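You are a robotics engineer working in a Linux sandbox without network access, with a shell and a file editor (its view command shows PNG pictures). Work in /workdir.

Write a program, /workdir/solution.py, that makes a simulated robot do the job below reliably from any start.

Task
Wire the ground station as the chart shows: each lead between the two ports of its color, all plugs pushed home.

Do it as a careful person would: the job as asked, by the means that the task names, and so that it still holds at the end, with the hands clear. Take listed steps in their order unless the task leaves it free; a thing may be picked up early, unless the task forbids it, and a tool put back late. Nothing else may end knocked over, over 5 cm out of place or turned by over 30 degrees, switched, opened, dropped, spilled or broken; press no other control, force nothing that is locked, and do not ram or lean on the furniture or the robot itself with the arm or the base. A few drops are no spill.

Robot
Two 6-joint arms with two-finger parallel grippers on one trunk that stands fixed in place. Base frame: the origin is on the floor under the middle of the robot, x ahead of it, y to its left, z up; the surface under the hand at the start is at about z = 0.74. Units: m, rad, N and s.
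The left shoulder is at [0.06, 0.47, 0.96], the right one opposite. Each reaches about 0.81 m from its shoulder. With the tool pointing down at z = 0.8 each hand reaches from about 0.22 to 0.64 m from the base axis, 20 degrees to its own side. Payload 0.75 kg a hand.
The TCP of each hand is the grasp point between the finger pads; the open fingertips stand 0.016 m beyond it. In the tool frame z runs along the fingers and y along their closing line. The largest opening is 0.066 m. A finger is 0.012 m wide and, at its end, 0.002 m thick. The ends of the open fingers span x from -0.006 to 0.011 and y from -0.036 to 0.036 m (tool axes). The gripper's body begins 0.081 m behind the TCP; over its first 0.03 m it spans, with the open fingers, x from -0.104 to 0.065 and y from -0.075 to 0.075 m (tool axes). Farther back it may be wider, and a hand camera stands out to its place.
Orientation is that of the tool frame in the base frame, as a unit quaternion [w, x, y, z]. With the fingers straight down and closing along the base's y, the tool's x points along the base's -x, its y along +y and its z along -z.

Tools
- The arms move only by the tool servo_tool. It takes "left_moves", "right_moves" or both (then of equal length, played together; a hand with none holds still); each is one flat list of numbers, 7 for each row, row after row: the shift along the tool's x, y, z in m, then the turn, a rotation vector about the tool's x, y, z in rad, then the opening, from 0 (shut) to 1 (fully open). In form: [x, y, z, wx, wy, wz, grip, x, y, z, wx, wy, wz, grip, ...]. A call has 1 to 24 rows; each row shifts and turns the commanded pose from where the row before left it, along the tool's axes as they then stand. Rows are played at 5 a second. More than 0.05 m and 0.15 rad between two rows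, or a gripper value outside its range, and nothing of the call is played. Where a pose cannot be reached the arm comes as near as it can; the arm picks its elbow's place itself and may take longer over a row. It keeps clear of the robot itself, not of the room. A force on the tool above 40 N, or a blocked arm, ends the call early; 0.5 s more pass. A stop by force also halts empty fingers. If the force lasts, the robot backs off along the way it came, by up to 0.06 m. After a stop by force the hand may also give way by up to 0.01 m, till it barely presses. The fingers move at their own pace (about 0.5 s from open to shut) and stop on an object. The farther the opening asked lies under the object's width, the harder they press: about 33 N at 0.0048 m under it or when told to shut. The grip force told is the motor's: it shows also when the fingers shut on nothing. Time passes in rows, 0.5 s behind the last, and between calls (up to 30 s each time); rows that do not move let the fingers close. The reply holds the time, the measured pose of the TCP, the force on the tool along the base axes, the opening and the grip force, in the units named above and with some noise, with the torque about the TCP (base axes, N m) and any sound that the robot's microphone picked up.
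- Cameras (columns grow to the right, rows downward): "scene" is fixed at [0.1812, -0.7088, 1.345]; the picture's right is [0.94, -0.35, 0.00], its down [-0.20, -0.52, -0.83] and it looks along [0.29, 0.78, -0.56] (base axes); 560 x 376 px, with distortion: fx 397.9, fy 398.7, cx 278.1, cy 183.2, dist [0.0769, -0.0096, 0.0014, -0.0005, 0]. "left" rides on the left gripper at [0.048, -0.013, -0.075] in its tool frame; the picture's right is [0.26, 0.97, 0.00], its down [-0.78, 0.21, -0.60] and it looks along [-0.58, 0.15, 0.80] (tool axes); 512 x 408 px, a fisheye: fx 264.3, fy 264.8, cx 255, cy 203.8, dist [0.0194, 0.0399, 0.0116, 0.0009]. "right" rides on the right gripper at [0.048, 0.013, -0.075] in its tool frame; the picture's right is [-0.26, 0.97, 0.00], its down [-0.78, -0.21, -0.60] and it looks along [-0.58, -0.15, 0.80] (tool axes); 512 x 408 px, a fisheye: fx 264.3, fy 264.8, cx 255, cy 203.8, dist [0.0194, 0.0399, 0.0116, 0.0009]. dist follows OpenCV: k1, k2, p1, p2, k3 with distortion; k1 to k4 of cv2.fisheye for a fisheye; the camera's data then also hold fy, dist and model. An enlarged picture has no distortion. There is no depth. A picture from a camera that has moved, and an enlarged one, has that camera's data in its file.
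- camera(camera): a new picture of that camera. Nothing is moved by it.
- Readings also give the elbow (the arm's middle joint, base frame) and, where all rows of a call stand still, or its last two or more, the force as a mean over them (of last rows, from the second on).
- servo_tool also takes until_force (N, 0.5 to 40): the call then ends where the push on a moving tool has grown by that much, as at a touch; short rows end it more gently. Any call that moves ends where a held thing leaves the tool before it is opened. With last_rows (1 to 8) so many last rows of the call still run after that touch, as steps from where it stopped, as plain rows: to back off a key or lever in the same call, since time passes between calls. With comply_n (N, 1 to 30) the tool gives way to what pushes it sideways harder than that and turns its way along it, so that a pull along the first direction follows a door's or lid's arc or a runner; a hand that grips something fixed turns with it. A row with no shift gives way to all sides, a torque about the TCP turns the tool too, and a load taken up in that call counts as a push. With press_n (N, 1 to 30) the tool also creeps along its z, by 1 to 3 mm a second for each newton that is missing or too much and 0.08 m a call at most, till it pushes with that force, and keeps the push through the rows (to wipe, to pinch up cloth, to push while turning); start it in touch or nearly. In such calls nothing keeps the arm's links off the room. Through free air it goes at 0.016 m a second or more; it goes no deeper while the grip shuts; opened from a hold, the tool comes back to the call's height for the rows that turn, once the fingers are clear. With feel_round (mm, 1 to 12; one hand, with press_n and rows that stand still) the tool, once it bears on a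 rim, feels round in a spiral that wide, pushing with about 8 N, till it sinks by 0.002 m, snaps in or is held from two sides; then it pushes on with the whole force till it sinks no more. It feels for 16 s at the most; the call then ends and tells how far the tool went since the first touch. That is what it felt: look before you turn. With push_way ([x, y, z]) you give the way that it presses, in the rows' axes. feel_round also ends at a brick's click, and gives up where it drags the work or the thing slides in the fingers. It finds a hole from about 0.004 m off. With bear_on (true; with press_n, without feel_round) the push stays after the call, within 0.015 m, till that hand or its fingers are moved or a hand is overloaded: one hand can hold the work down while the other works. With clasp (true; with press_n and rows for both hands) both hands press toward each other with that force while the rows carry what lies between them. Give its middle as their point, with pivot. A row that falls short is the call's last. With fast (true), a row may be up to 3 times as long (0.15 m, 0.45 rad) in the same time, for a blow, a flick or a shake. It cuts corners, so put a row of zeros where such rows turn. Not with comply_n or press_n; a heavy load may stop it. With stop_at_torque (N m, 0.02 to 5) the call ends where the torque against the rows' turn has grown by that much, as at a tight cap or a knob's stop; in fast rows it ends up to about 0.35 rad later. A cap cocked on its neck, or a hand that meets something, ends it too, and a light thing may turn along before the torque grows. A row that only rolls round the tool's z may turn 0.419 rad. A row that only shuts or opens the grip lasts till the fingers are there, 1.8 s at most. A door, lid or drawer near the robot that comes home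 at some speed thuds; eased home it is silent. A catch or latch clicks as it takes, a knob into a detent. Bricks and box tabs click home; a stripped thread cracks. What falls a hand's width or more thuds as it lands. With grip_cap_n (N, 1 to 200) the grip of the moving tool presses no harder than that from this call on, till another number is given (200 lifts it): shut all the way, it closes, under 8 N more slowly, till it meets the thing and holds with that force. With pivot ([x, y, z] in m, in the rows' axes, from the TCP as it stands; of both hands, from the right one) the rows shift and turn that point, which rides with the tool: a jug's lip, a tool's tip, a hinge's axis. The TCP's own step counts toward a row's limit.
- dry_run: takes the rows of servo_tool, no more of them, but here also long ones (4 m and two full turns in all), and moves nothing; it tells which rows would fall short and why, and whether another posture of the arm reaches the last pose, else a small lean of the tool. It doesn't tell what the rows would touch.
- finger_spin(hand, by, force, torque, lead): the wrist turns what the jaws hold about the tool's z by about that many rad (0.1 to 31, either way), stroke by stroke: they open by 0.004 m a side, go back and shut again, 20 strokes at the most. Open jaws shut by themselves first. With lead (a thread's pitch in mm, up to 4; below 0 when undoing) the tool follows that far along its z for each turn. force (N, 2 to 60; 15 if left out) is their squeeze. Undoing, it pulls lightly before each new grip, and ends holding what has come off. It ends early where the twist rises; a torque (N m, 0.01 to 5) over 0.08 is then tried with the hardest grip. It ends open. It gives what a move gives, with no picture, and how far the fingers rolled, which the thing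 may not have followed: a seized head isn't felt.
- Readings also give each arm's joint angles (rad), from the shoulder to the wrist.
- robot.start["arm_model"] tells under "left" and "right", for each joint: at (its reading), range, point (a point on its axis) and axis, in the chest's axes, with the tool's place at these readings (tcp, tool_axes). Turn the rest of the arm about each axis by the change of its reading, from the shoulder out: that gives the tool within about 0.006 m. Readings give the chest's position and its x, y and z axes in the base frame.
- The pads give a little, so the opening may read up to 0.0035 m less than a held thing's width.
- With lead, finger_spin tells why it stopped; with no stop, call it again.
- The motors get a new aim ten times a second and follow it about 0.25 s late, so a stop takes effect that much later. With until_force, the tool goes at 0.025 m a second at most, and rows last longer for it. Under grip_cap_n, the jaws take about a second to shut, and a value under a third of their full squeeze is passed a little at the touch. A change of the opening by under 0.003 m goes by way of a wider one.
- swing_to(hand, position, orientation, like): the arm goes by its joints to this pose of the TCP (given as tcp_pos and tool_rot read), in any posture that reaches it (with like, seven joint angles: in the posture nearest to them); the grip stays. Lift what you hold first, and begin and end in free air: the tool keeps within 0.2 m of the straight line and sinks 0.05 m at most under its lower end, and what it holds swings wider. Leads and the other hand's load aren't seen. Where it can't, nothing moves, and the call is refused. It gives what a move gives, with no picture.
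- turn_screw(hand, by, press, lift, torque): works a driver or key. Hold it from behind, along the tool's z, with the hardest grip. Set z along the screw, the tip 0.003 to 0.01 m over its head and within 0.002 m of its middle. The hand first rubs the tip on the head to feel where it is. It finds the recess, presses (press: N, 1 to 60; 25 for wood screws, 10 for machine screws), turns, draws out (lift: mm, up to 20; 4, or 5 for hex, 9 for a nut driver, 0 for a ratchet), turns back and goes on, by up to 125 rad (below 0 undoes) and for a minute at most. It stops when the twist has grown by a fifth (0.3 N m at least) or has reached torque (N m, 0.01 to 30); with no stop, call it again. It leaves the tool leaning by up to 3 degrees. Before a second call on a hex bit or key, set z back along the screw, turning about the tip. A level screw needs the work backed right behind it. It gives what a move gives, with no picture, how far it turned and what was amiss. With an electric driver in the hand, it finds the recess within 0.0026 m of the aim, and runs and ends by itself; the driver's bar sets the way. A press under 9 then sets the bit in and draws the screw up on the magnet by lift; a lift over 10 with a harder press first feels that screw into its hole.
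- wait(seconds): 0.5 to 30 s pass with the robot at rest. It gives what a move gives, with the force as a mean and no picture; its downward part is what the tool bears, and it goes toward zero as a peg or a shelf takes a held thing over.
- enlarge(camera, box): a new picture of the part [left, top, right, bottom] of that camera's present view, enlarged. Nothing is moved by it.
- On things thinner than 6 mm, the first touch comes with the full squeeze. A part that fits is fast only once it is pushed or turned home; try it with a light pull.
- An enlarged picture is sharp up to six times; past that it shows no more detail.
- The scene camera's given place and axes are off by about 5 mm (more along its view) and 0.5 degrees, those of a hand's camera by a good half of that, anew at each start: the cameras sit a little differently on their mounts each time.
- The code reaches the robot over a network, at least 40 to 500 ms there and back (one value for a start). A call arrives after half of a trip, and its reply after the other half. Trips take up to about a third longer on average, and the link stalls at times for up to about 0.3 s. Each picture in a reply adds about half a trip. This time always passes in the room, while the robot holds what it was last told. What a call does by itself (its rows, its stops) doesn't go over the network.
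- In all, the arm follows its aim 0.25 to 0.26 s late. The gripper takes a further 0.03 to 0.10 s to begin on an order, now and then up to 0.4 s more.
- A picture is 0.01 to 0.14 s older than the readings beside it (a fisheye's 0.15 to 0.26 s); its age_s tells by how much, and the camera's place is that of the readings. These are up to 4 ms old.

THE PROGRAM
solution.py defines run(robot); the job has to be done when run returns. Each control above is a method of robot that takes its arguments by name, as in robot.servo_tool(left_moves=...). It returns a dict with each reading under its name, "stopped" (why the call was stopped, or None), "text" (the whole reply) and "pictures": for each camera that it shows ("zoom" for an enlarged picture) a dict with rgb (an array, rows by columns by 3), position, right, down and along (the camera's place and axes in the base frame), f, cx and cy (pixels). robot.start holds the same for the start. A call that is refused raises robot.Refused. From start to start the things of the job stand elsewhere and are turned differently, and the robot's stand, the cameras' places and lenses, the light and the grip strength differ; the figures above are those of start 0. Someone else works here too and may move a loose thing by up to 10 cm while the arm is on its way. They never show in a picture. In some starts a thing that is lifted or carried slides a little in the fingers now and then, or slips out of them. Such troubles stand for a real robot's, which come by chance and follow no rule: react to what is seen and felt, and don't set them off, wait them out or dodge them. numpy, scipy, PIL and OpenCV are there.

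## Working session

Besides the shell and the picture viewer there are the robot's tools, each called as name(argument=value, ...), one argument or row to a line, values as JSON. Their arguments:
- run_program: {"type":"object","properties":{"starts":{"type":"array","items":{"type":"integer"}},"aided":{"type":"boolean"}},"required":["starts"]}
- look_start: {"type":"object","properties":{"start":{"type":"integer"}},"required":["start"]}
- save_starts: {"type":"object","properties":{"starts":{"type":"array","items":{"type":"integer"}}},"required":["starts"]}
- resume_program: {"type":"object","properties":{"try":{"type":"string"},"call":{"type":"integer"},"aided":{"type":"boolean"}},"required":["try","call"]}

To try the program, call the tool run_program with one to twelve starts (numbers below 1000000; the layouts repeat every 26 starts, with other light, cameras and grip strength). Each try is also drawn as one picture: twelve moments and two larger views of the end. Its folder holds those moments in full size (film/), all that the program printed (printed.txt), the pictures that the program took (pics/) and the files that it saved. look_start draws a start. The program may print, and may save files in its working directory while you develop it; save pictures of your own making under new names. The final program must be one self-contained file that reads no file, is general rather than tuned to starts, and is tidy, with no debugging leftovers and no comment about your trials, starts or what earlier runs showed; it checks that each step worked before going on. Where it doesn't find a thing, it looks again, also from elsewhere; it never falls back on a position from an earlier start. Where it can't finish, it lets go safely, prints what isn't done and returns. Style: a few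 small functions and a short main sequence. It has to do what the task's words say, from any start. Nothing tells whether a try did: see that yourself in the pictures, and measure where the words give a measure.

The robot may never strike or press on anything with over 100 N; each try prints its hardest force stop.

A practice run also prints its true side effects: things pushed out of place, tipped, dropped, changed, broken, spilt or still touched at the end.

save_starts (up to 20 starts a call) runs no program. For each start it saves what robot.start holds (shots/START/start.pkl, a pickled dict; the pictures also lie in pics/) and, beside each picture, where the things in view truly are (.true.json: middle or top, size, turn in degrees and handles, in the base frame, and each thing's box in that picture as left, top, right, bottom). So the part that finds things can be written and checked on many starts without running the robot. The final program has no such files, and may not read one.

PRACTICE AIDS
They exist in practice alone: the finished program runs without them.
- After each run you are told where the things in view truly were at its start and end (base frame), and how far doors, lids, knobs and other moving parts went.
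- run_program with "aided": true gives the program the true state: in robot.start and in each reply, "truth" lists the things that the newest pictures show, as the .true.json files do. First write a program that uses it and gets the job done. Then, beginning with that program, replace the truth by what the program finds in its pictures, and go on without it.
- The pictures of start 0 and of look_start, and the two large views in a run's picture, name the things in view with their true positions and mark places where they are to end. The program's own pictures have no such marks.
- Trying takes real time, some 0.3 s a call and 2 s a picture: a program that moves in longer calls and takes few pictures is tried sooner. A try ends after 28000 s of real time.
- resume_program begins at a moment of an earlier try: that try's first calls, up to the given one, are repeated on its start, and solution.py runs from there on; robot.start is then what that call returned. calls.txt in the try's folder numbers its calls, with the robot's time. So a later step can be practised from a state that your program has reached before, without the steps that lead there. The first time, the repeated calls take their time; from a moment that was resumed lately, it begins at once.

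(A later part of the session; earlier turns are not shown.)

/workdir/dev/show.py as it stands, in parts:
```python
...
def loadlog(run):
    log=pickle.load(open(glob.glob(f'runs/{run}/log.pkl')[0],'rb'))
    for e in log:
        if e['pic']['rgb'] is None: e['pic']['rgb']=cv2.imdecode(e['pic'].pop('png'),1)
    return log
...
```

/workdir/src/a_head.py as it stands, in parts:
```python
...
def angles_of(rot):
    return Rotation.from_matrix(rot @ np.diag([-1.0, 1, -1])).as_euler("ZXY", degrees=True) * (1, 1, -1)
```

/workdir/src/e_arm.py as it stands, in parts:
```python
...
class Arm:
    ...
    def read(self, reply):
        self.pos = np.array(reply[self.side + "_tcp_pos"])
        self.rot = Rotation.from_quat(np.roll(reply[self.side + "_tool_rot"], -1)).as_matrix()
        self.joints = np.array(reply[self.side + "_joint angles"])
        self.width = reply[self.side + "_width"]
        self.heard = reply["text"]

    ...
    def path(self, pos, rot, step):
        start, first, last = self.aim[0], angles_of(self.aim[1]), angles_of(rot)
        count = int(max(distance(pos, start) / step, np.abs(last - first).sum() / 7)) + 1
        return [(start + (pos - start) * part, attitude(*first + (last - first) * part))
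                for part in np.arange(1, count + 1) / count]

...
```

View /workdir/v/g.png

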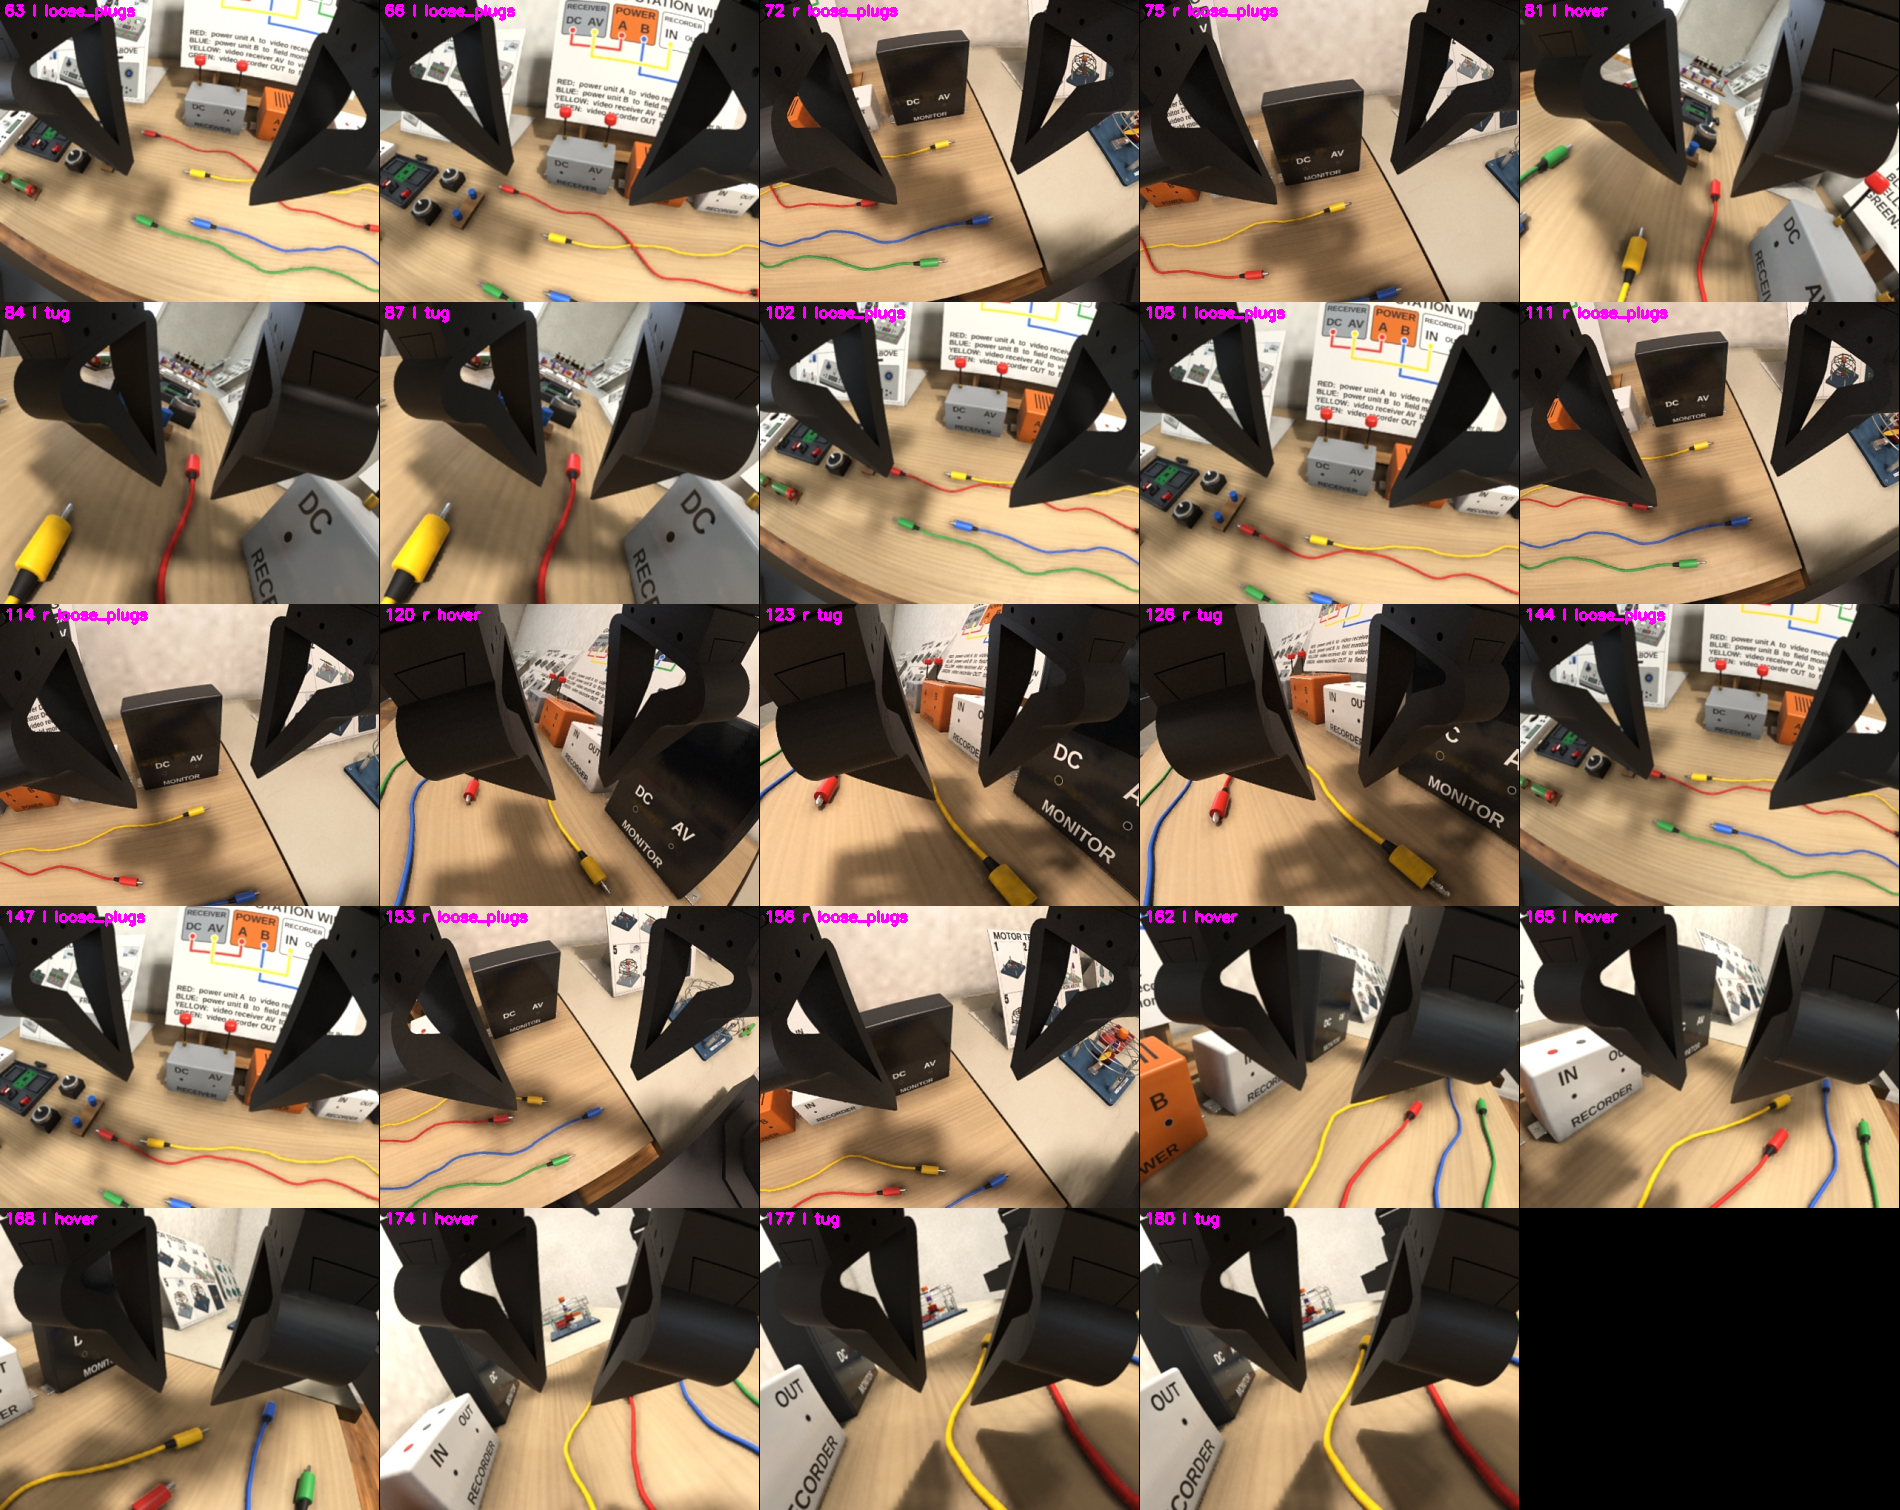

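```bash
cd /workdir && cat > dev/l.py <<'E'
import sys,pickle,time; sys.path.insert(0,'dev')
import glob
exec(''.join(open(f).read() for f in sorted(glob.glob('src/[a-y]_*.py'))))
from show import montage,loadlog
np.set_printoptions(precision=3,suppress=True,linewidth=200)
def NOTE(*a,**k): pass
E
python3 - <<'E'
exec(open('dev/l.py').read())
for e in loadlog('012_start0'): print(e['call'],e['side'],e['tag'],e['pos'],angles_of(e['rot']).round(1),np.round(e['balance'],2))
E
sed -n 78,100p runs/012_start0/calls.txt | cut -c1-200
```

```text
9 left find_boxes [0.344 0.3   0.884] [ 0.1 -0.6 20.4] [1.   1.   0.98]
12 left find_boxes [0.339 0.182 0.881] [ 0.1 -0.  20.1] [1.   1.   0.98]
15 left find_boxes [0.341 0.065 0.882] [-0.1  0.4 20.3] [1.   1.   0.98]
21 right find_boxes [ 0.342 -0.3    0.886] [-0.4  0.9 20.5] [0.97 1.   1.  ]
24 right find_boxes [ 0.34  -0.183  0.881] [-0.3  0.1 19.9] [0.97 1.   1.  ]
27 right find_boxes [ 0.342 -0.062  0.881] [-0.  -0.2 20. ] [0.97 1.   1.  ]
34 left measure_box [0.422 0.237 0.802] [-0.4 -0.  30.3] [1.   1.   0.98]
38 left measure_box [0.424 0.085 0.803] [-0.3 -5.  30.1] [1.   1.   0.98]
42 left measure_box [ 0.435 -0.062  0.8  ] [  0.  -19.4  30. ] [1.   1.   0.98]
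49 right measure_box [ 0.431 -0.232  0.802] [ 0.3  0.2 29.8] [0.97 1.   1.  ]
53 right measure_box [ 0.433 -0.065  0.801] [ 0.2  8.1 29.9] [0.97 1.   1.  ]
57 right measure_box [0.424 0.084 0.801] [-0.3 19.6 29.8] [0.97 1.   1.  ]
63 left loose_plugs [0.288 0.221 0.971] [ 0.3 -0.1  0.1] [1.   1.   0.98]
66 left loose_plugs [0.346 0.219 0.971] [-0.2 -0.3 14.9] [1.   1.   0.98]
72 right loose_plugs [ 0.288 -0.223  0.971] [0.1 0.1 0. ] [0.97 1.   1.  ]
75 right loose_plugs [ 0.347 -0.22   0.969] [ 0.4  0.4 14.9] [0.97 1.   1.  ]
81 left hover [0.427 0.249 0.841] [ 77.  -20.   29.7] [1.   1.   0.98]
84 left tug [0.46  0.287 0.788] [ 77.7 -20.1  29.7] [1.   1.   0.98]
87 left tug [0.46  0.288 0.786] [ 78.  -19.9  29.7] [1.   1.   0.98]
102 left loose_plugs [0.288 0.223 0.972] [-0.1  0.   0.2] [1.   1.   0.98]
105 left loose_plugs [0.345 0.221 0.972] [-0.4 -0.1 14.8] [1.   1.   0.98]
111 right loose_plugs [ 0.287 -0.224  0.971] [-0.   0.3 -0.1] [0.97 1.   1.  ]
114 right loose_plugs [ 0.346 -0.221  0.971] [ 0.2  0.4 14.8] [0.97 1.   1.  ]
120 right hover [ 0.398 -0.242  0.858] [ 76.1 -26.1  26.3] [0.97 1.   1.  ]
123 right tug [ 0.434 -0.208  0.802] [ 76.4 -15.8  26.3] [0.97 1.   1.  ]
126 right tug [ 0.431 -0.207  0.803] [72.1 -5.8 25.7] [0.97 1.   1.  ]
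144 left loose_plugs [0.289 0.224 0.971] [-0.  -0.1  0.2] [1.   1.   0.98]
147 left loose_plugs [0.348 0.221 0.973] [-0.4 -0.3 14.9] [1.   1.   0.98]
153 right loose_plugs [ 0.293 -0.193  0.999] [-15.3  -4.1  -4.1] [0.97 1.   1.  ]
156 right loose_plugs [ 0.349 -0.204  0.999] [-15.   -3.4  10.9] [0.97 1.   1.  ]
162 left hover [0.425 0.006 0.847] [-75.7   0.2  29.7] [1.   1.   0.98]
165 left hover [ 0.413 -0.057  0.845] [-76.    0.1  29.6] [1.   1.   0.98]
168 left hover [ 0.356 -0.152  0.844] [-76.    0.2  29.4] [1.   1.   0.98]
174 left hover [ 0.412 -0.019  0.835] [-108.2   30.    29.9] [1.   1.   0.98]
177 left tug [ 0.431 -0.072  0.783] [-114.4   29.9   29.5] [1.   1.   0.98]
180 left tug [ 0.43  -0.073  0.783] [-115.1   30.2   29.7] [1.   1.   0.98]
78 80.8 s servo_tool
79 85.3 s servo_tool
80 86.0 s servo_tool
81 86.0 s camera
82 87.3 s servo_tool
83 88.0 s servo_tool
84 88.1 s camera
85 88.8 s servo_tool
86 89.6 s servo_tool
87 89.7 s camera
88 90.6 s servo_tool
89 91.4 s servo_tool
90 92.7 s servo_tool
91 93.7 s servo_tool
92 94.6 s servo_tool
93 96.4 s servo_tool
94 97.1 s servo_tool
95 98.1 s servo_tool
96 99.0 s servo_tool
97 100.2 s servo_tool
98 101.1 s servo_tool
99 105.0 s servo_tool
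100 106.1 s servo_tool
```

```bash
cd /workdir; ls; cat mk.sh; cat src/a_head.py src/b_view.py src/c_face.py
```

```text
dev
grid.py
mk.sh
mont.py
mont2.py
pics
runs
shots
solution.py
src
start0
v
#!/bin/bash
cd /workdir; cat src/[a-y]_*.py src/z_hook.py > solution.py; python3 -m pyflakes solution.py 2>/dev/null; python3 -c "import ast;ast.parse(open('solution.py').read())"
"""Wires the ground station: finds the boxes by their lettering, then plugs in the leads, one plug at a time."""
from dataclasses import dataclass, field

import cv2
import numpy as np
from scipy.optimize import least_squares
from scipy.spatial.transform import Rotation

# The chart: for each box, its ports from left to right with the colour of their lead.
CHART = {
    "RECEIVER": (("DC", "red"), ("AV", "yellow")),
    "POWER": (("A", "red"), ("B", "blue")),
    "RECORDER": (("IN", "yellow"), ("OUT", "green")),
    "MONITOR": (("DC", "blue"), ("AV", "green")),
}

# Sizes of the things, in m.
DESK = 0.74
PORT_HEIGHT, PORT_SPACING, LABEL_RISE, NAME_DROP = 0.04, 0.06, 0.0207, 0.0263
WORD_SIZE = {
    "DC": (0.0248, 0.0127), "AV": (0.0233, 0.0127), "A": (0.0122, 0.0127), "B": (0.0114, 0.0127),
    "IN": (0.0165, 0.0127), "OUT": (0.031, 0.011), "RECEIVER": (0.076, 0.0108), "POWER": (0.056, 0.0108),
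    "RECORDER": (0.081, 0.0103), "MONITOR": (0.0715, 0.0108),
}
BODY_RADIUS, BODY_LENGTH, CABLE_LENGTH = 0.0065, 0.026, 0.45
PIN_LENGTH = {"red": 0.01, "blue": 0.01, "yellow": 0.014, "green": 0.014}
HOLE_RADIUS = {"red": 0.00325, "blue": 0.00325, "yellow": 0.00225, "green": 0.00225}

# The leads' colours (hue and its spread in degrees, least saturation), once the desk is balanced to WOOD.
TINT = {"red": (358, 16, 0.5), "yellow": (54, 15, 0.58), "green": (128, 42, 0.3), "blue": (222, 28, 0.35)}
WOOD = np.array([1.2, 1.0, 0.73])

# The hand holds a plug with its fingers pitched forward. In tool axes: where the plug points, what is up for it,
# where its body's middle lies, and the hand's outermost corners.
PITCH = 30.0
FORWARD = np.array([-np.cos(np.radians(PITCH)), 0, np.sin(np.radians(PITCH))])
UP = np.array([-FORWARD[2], 0, FORWARD[0]])
HELD = 0.009 * FORWARD - 0.0115 * UP
CORNERS = np.array([(x, side * y, z) for side in (1, -1) for x, y, z in (
    (-0.006, 0.015, 0.016), (0, 0.05, -0.04), (-0.025, 0.075, -0.081), (0.025, 0.075, -0.081),
    (-0.104, 0.03, -0.1), (0.065, 0.03, -0.07))])
WIDE, NARROW = 0.066, 0.026
CARRY_HEIGHT = DESK + 0.08

X, Y, Z = np.eye(3)


class Trouble(Exception):
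    """A step did not work."""


def turn(vector):
    return Rotation.from_rotvec(vector).as_matrix()


def turn_between(start, end):
    return Rotation.from_matrix(end @ start.T).as_rotvec()


def unit(vector):
    return vector / np.linalg.norm(vector)


def distance(a, b):
    return np.linalg.norm(a - b, axis=-1)


def attitude(heading, roll, pitch=PITCH):
    """The tool's axes for a heading from +x, a roll about that heading and a forward pitch, in degrees."""
    return Rotation.from_euler("ZXY", [heading, roll, -pitch], degrees=True).as_matrix() @ np.diag([-1.0, 1, -1])


def angles_of(rot):
    return Rotation.from_matrix(rot @ np.diag([-1.0, 1, -1])).as_euler("ZXY", degrees=True) * (1, 1, -1)


# ---------------------------------------------------------------- pictures

class View:
    """A picture from a hand camera, with the camera's place as the arm reads it."""

    def __init__(self, picture, balance=1.0):
        self.rgb = np.float32(picture["rgb"] * balance / 255)
        self.place = np.array(picture["position"], float)
        self.axes = np.array([picture[name] for name in ("right", "down", "along")], float)
        self.focal = np.array([picture["f"], picture.get("fy", picture["f"])])
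        self.centre = np.array([picture["cx"], picture["cy"]])
        self.fisheye = picture["dist"] if picture.get("model") == "fisheye" else None

    def pixels(self, points):
        """Where points of the base frame show in the picture."""
        local = (points - self.place) @ self.axes.T
        across, depth = local[..., :2], local[..., 2:]
        if self.fisheye is None:
            return across / np.maximum(depth, 1e-4) * self.focal + self.centre
        radius = np.linalg.norm(across, axis=-1, keepdims=True) + 1e-12
        angle = np.arctan2(radius, depth)
        bent = angle * np.polyval([*self.fisheye[::-1], 1], angle ** 2)
        return across / radius * bent * self.focal + self.centre

    def flatten(self, middle, right, down, half_size, step):
        """The picture laid on a plane, and the point that each of its cells stands for."""
        columns, rows = (np.arange(-round(half / step), round(half / step) + 1) * step for half in half_size)
        points = middle + columns[None, :, None] * right + rows[:, None, None] * down
        where = self.pixels(points).astype(np.float32)
        return cv2.remap(self.rgb, where, None, cv2.INTER_LINEAR, borderMode=cv2.BORDER_REPLICATE), points


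# ---------------------------------------------------------------- the boxes

def face_marks(box):
    """The marks on a box's front as (word or hole radius, offset to the right, offset down)."""
    marks = [(box, 0.0, NAME_DROP)]
    for (label, colour), right in zip(CHART[box], (-PORT_SPACING / 2, PORT_SPACING / 2)):
        marks += [(label, right, -LABEL_RISE), (HOLE_RADIUS[colour], right, 0.0)]
    return marks


def mark_pattern(box, mark, step):
    """How bright a mark is against the face around it, on a grid of the given step."""
    fine = 0.0001
    if isinstance(mark, str):
        ink = cv2.putText(np.zeros((200, 1000), np.uint8), mark, (30, 150), cv2.FONT_HERSHEY_SIMPLEX, 5, 1, 22)
        left, top, width, height = cv2.boundingRect(ink)
        size = np.rint(np.divide(WORD_SIZE[mark], fine)).astype(int)
        pattern = cv2.resize(ink[top:top + height, left:left + width].astype(np.float32), size)
        pattern *= 1 if box == "MONITOR" else -1
    else:
        cells = np.arange(-round(mark / fine) - 6, round(mark / fine) + 7) * fine
        radius = np.hypot(*np.meshgrid(cells, cells))
        rim, hole = (radius > mark) & (radius < mark + 0.0006), radius <= mark
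        pattern = np.float32(rim if box == "MONITOR" else 0.3 * rim - hole)
    pattern = cv2.GaussianBlur(np.pad(pattern, 20), (0, 0), 0.4 * step / fine)
    size = np.array(pattern.shape[::-1])
    cells = 2 * (size * fine / step // 2).astype(int) + 1
    shift = (cells - 1) / 2 - (size - 1) / 2 * fine / step
    return cv2.warpAffine(pattern, np.c_[np.eye(2) * fine / step, shift], cells)


def face_pattern(box, step):
    pattern = np.zeros((2 * round(0.036 / step) + 1, 2 * round(0.049 / step) + 1), np.float32)
    for mark, right, down in face_marks(box):
        part = mark_pattern(box, mark, step)
        shift = (np.subtract(pattern.shape, part.shape) / 2)[::-1] + np.divide((right, down), step)
        pattern += cv2.warpAffine(part, np.c_[np.eye(2), shift], pattern.shape[::-1])
    return pattern


def relief(brightness, fine, coarse):
    """The details of a picture between two sizes, in cells."""
    return cv2.GaussianBlur(brightness, (0, 0), fine) - cv2.GaussianBlur(brightness, (0, 0), coarse)


def best_match(brightness, points, pattern):
    """The score and the middle point of the place that looks most like the pattern."""
    scores = cv2.matchTemplate(brightness, pattern, cv2.TM_CCOEFF_NORMED)
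    _, score, _, (column, row) = cv2.minMaxLoc(scores)
    return score, points[row + len(pattern) // 2, column + pattern.shape[1] // 2]


def spot_faces(view):
    """For each box, the score and the rough middle of the best match of its front in the view."""
    step, found = 0.001, {box: (0.0, None) for box in CHART}
    patterns = {box: relief(face_pattern(box, step), 1, 4) for box in CHART}
    for ahead in np.geomspace(0.14, 0.38, 26):
        for lean in (-0.07, 0, 0.07):
            middle = np.array([view.place[0] + ahead, view.place[1], DESK + PORT_HEIGHT])
            flat, points = view.flatten(middle, turn(lean * X) @ -Y, turn(lean * X) @ -Z, (0.14, 0.07), step)
            details = relief(flat.max(2), 1, 4)
            for box, pattern in patterns.items():
                found[box] = max(found[box], best_match(details, points, pattern), key=lambda match: match[0])
    return found


def find_mark(view, box, mark, expected, skew, reach):
    """The score and the place of one mark, sought on the face within reach of where it is expected."""
    step = 0.0002
    pattern = mark_pattern(box, mark, step)
    flat, points = view.flatten(expected, skew @ -Y, skew @ -Z, np.array(pattern.shape[::-1]) * step / 2 + reach, step)
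    return best_match(cv2.GaussianBlur(flat.max(2), (0, 0), 1), points, pattern)


def fit_face(view, box, middle):
    """The worst mark's score and the pose of a box's front as this view has it: its middle and its skew."""
    marks = face_marks(box)
    offsets = np.array([(0, -right, -down) for _, right, down in marks])
    pose = np.r_[middle, 0, 0, 0]

    def places(pose):
        return pose[:3] + offsets @ turn(pose[3:]).T

    for reach in (0.007, 0.004, 0.002):
        scores, seen = zip(*(find_mark(view, box, mark, place, turn(pose[3:]), reach)
                             for (mark, _, _), place in zip(marks, places(pose))))
        seen = view.pixels(np.array(seen))
        pose = least_squares(lambda p: np.r_[(view.pixels(places(p)) - seen).ravel(), 5 * p[3:]], pose, loss="soft_l1").x
    return min(scores), pose[:3], turn(pose[3:])
```

```bash
cd /workdir; cat src/d_leads.py src/e_arm.py
```

```text
# ---------------------------------------------------------------- the leads

@dataclass
class Spot:
    """A place to take hold of a lead: a plug's body, with the way that it points, or a bit of cable."""
    colour: str
    centre: np.ndarray
    axis: np.ndarray
    seen_in: object = None


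def colour_mask(rgb, colour):
    hue, saturation, value = cv2.split(cv2.cvtColor(rgb, cv2.COLOR_RGB2HSV))
    middle, spread, least = TINT[colour]
    return np.uint8((np.abs((hue - middle + 180) % 360 - 180) < spread) & (saturation > least) & (value > 0.12))


def white_balance(view):
    """The gains that give the desk, which fills the near side of the view, the colour WOOD."""
    near = view.rgb[:len(view.rgb) // 3].reshape(-1, 3)
    wood = near[(near[:, 0] > 0.3) & (near[:, 0] < 0.98) & (near[:, 0] > 1.2 * near[:, 2])]
    return WOOD / np.median(wood / wood[:, 1:2], axis=0) if len(wood) > 500 else 1.0


def disc(diameter):
    return cv2.getStructuringElement(cv2.MORPH_ELLIPSE, (diameter, diameter))


def long_axis(points):
    return np.linalg.svd(points - points.mean(0), full_matrices=False)[2][0]


class DeskMap:
    """What a view shows of the leads that lie on a patch of the desk."""
    STEP = 0.001

    def __init__(self, view, middle, half_size):
        self.view = view
        rgb, self.points = view.flatten(np.r_[middle[:2], DESK + BODY_RADIUS], X, Y, half_size, self.STEP)
        where = view.pixels(self.points)
        inside = ((where > 0) & (where < np.array(view.rgb.shape[1::-1]) - 1)).all(2)
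        self.masks = {colour: colour_mask(rgb, colour) & inside for colour in TINT}
        self.brightness = rgb.max(2)

    def around(self, layer, spot, along, across):
        """The cells of a layer within a rectangle that is given in a spot's own axes."""
        u, v = np.meshgrid(np.arange(*along, self.STEP), np.arange(*across, self.STEP))
        places = spot.centre + u[..., None] * spot.axis + v[..., None] * np.cross(Z, spot.axis)
        cells = np.float32((places - self.points[0, 0])[..., :2] / self.STEP)
        return cv2.remap(np.float32(layer), cells, None, cv2.INTER_LINEAR, borderMode=cv2.BORDER_REPLICATE)

    def crowded(self, spot):
        """Whether another lead lies where the fingers would come down."""
        others = sum(mask for colour, mask in self.masks.items() if colour != spot.colour)
        return self.around(others, spot, (-0.018, 0.012), (-0.018, 0.018)).mean() > 0.03

    def rear_score(self, spot):
        """How clearly a dark boot, with the cable behind it, follows on the rear of a body."""
        body = np.median(self.around(self.brightness, spot, (-0.008, 0.008), (-0.004, 0.004)))
        boot = np.percentile(self.around(self.brightness, spot, (-0.026, -0.014), (-0.005, 0.005)), 15)
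        cable = self.around(self.masks[spot.colour], spot, (-0.045, -0.028), (-0.016, 0.016)).max(0).mean()
        return (1 - boot / body) * min(1, 0.25 + 2 * cable)

    def plugs(self, colour):
        bodies = cv2.morphologyEx(cv2.morphologyEx(self.masks[colour], cv2.MORPH_CLOSE, disc(3)), cv2.MORPH_OPEN, disc(9))
        count, labels = cv2.connectedComponents(bodies)
        blobs = [self.points[labels == label] for label in range(1, count)]
        plugs = [max((Spot(colour, blob.mean(0), way * long_axis(blob), self) for way in (1, -1)), key=self.rear_score)
                 for blob in blobs if 170 < len(blob) < 900]
        return [plug for plug in plugs if self.rear_score(plug) > 0.42]

    def cable(self, colour, near):
        """Bits of a lead's cable, those nearest to a point first."""
        mask = self.masks[colour]
        thick = cv2.dilate(cv2.morphologyEx(mask, cv2.MORPH_OPEN, disc(9)), disc(25))
        points = self.points[mask > thick]
        for point in points[np.argsort(distance(points, near))][::12]:
            bit = points[distance(points, point) < 0.012]
            if len(bit) > 40 and distance(bit.mean(0), point) < 0.004:
                yield Spot(colour, bit.mean(0), long_axis(bit), self)


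def fit_body(view, guess):
    """The plug whose body's outline best covers the patch of its colour near the guess; None if there is none."""
    millimetre = view.focal[0] * 0.001 / distance(guess.centre, view.place)
    mask = cv2.morphologyEx(colour_mask(view.rgb, guess.colour), cv2.MORPH_OPEN, disc(int(millimetre) | 1))
    patches = [c[:, 0] for c in cv2.findContours(mask, cv2.RETR_EXTERNAL, cv2.CHAIN_APPROX_NONE)[0]
               if cv2.contourArea(c) > 90 * millimetre ** 2]
    if not patches:
        return None
    edge = min(patches, key=lambda patch: distance(patch.mean(0), view.pixels(guess.centre)))[::3]
    circle = np.linspace(0, 2 * np.pi, 360, endpoint=False)
    ways = np.array([np.cos(circle), np.sin(circle)])
    extent = edge @ ways
    extent = extent[(extent - extent.max(0)).max(1) > -0.3 * millimetre]
    side = unit(np.cross(Z, guess.axis))
    up = np.cross(guess.axis, side)
    start = view.pixels(guess.centre)

    def body(change):
        return guess.centre + change[:3], turn(change[3] * side + change[4] * up)

    def misfit(change):
        centre, twist = body(change)
        rim = 0.99 * BODY_RADIUS * ways.T[::10] @ (side, up)
        outline = view.pixels(centre + np.r_[rim + guess.axis * BODY_LENGTH / 2, rim - guess.axis * BODY_LENGTH / 2] @ twist.T)
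        return np.r_[(extent - (outline @ ways).max(0)).max(1) / millimetre, change * (30, 30, 30, 1, 1)]

    change = np.zeros(5)
    for loss, scale in (("soft_l1", 1.0), ("cauchy", 0.2)):
        change = least_squares(misfit, change, loss=loss, f_scale=scale, x_scale=(0.01, 0.01, 0.01, 0.5, 0.5), max_nfev=40).x
    if np.median(np.abs(misfit(change))) > 0.4:
        return None
    centre, twist = body(change)
    return Spot(guess.colour, centre, twist @ guess.axis)


# ---------------------------------------------------------------- the arms

class Arm:
    """One arm. Its joints stick, so it keeps track of its command and of how far each joint trails it."""

    def __init__(self, robot, side):
        self.robot, self.side, self.sign = robot, side, 1 if side == "left" else -1
        self.model = robot.start["arm_model"][side]
        self.shoulder = np.add(robot.start["chest position"], self.model["point"][1])
        self.read(robot.start)
        self.aim, self.opening = (self.pos, self.rot), WIDE
        self.trail = np.outer((-1, 1), (0.005, 0.011, 0.006, 0.006, 0.006, 0.005))
        first = View(robot.start["pictures"][side])
        self.balance = white_balance(first)
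        self.lens, self.mount = first, (self.rot.T @ (first.place - self.pos), first.axes @ self.rot)

    def read(self, reply):
        self.pos = np.array(reply[self.side + "_tcp_pos"])
        self.rot = Rotation.from_quat(np.roll(reply[self.side + "_tool_rot"], -1)).as_matrix()
        self.joints = np.array(reply[self.side + "_joint angles"])
        self.width = reply[self.side + "_width"]
        self.heard = reply["text"]

    def reaches(self, pos, rot):
        """Whether the pose lies well within the arm's length and the wrist's range."""
        wrist = pos - 0.2 * rot[:, 2] - self.shoulder
        length = np.linalg.norm(wrist)
        if not 0.2 < length < 0.58:
            return False
        dip = np.arccos(length / 0.606) - np.arcsin(wrist[2] / length)
        forearm = Rotation.from_euler("ZY", [np.arctan2(wrist[1], wrist[0]), dip + np.pi / 2]).as_matrix()
        return (np.abs(Rotation.from_matrix(forearm.T @ rot).as_euler("ZYZ")) < (2.6, 2.1, 2.95)).all()

    def jacobian(self):
        rot, shift, joints = np.eye(3), np.zeros(3), []
        for angle, at, axis, point in zip(self.joints, *(self.model[name] for name in ("at", "axis", "point"))):
            if any(axis):
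                axis, point = rot @ axis, rot @ point + shift
                joints.append((axis, point))
                step = turn(axis * (angle - at))
                rot, shift = step @ rot, step @ (shift - point) + point
        tcp = rot @ self.model["tcp"] + shift
        return np.array([[*np.cross(axis, tcp - point), *axis] for axis, point in joints]).T

    def joint_gap(self, pos, rot):
        """How far each joint has to go to bring the tool to a nearby pose."""
        return np.linalg.lstsq(self.jacobian(), np.r_[pos - self.pos, turn_between(self.rot, rot)], rcond=0.01)[0]

    def play(self, poses, **options):
        rows = []
        for pos, rot in poses:
            last_pos, last_rot = self.aim
            rows.append([*last_rot.T @ (pos - last_pos), *last_rot.T @ turn_between(last_rot, rot), self.opening / WIDE])
            self.aim = pos, rot
        for first in range(0, len(rows), 24):
            reply = self.robot.servo_tool(**{self.side + "_moves": np.ravel(rows[first:first + 24]).tolist()}, **options)
            self.read(reply)
            if reply["stopped"] or options:
                self.aim = self.pos, self.rot
                if not options:
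                    raise Trouble(f"the {self.side} arm was stopped: {reply['stopped']}")

    def path(self, pos, rot, step):
        start, first, last = self.aim[0], angles_of(self.aim[1]), angles_of(rot)
        count = int(max(distance(pos, start) / step, np.abs(last - first).sum() / 7)) + 1
        return [(start + (pos - start) * part, attitude(*first + (last - first) * part))
                for part in np.arange(1, count + 1) / count]

    def move(self, pos, rot=None, step=0.035):
        self.play(self.path(np.array(pos), self.aim[1] if rot is None else rot, step))

    def grip(self, opening):
        self.opening = opening
        self.play([self.aim])

    def nudge(self, pos, rot, learn=True):
        """Goes to a nearby pose, commanding each joint as far beyond it as that joint will trail."""
        gap, joints = self.joint_gap(pos, rot), np.arange(6)
        way, moving = np.int8(gap > 0), np.abs(gap) > (0.0004, 0.0004, 0.0005, 0.002, 0.0015, 0.004)
        trail = np.where(moving, self.trail[way, joints], self.trail.mean(0))
        beyond = self.jacobian() @ trail
        self.move(pos + beyond[:3], turn(beyond[3:]) @ rot, step=0.008)
        if learn:
            surprise = (self.joint_gap(*self.aim) - trail) * moving
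            self.trail += 0.4 * surprise
            self.trail[way, joints] += 0.4 * surprise

    def settle(self, pos, rot, within):
        for _ in range(5):
            self.nudge(pos, rot)
            if distance(self.pos, pos) < within:
                break
            if np.linalg.norm(turn_between(self.rot, rot)) < 0.015:
                rot = self.rot

    def look(self, point=None, half_width=None):
        """A picture with the hand at rest: the whole view, or a part around a point, enlarged."""
        self.play([self.aim])
        if point is None:
            return View(self.robot.camera(camera=self.side)["pictures"][self.side], self.balance)
        self.lens.place, self.lens.axes = self.pos + self.rot @ self.mount[0], self.mount[1] @ self.rot.T
        middle = np.clip(self.lens.pixels(point), half_width, np.array(self.lens.rgb.shape[1::-1]) - half_width)
        box = [int(edge) for edge in (*middle - half_width, *middle + half_width)]
        return View(self.robot.enlarge(camera=self.side, box=box)["pictures"]["zoom"], self.balance)

    def park(self):
        self.move(self.aim[0] + 0.02 * Z + max(0, DESK + 0.1 - self.aim[0][2]) * Z)
        self.move(np.array([min(self.aim[0][0], 0.36), self.aim[0][1], DESK + 0.18]))
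        self.opening = WIDE
        self.move(np.array([0.29, 0.3 * self.sign, DESK + 0.23]), attitude(0, 0, 0))
```

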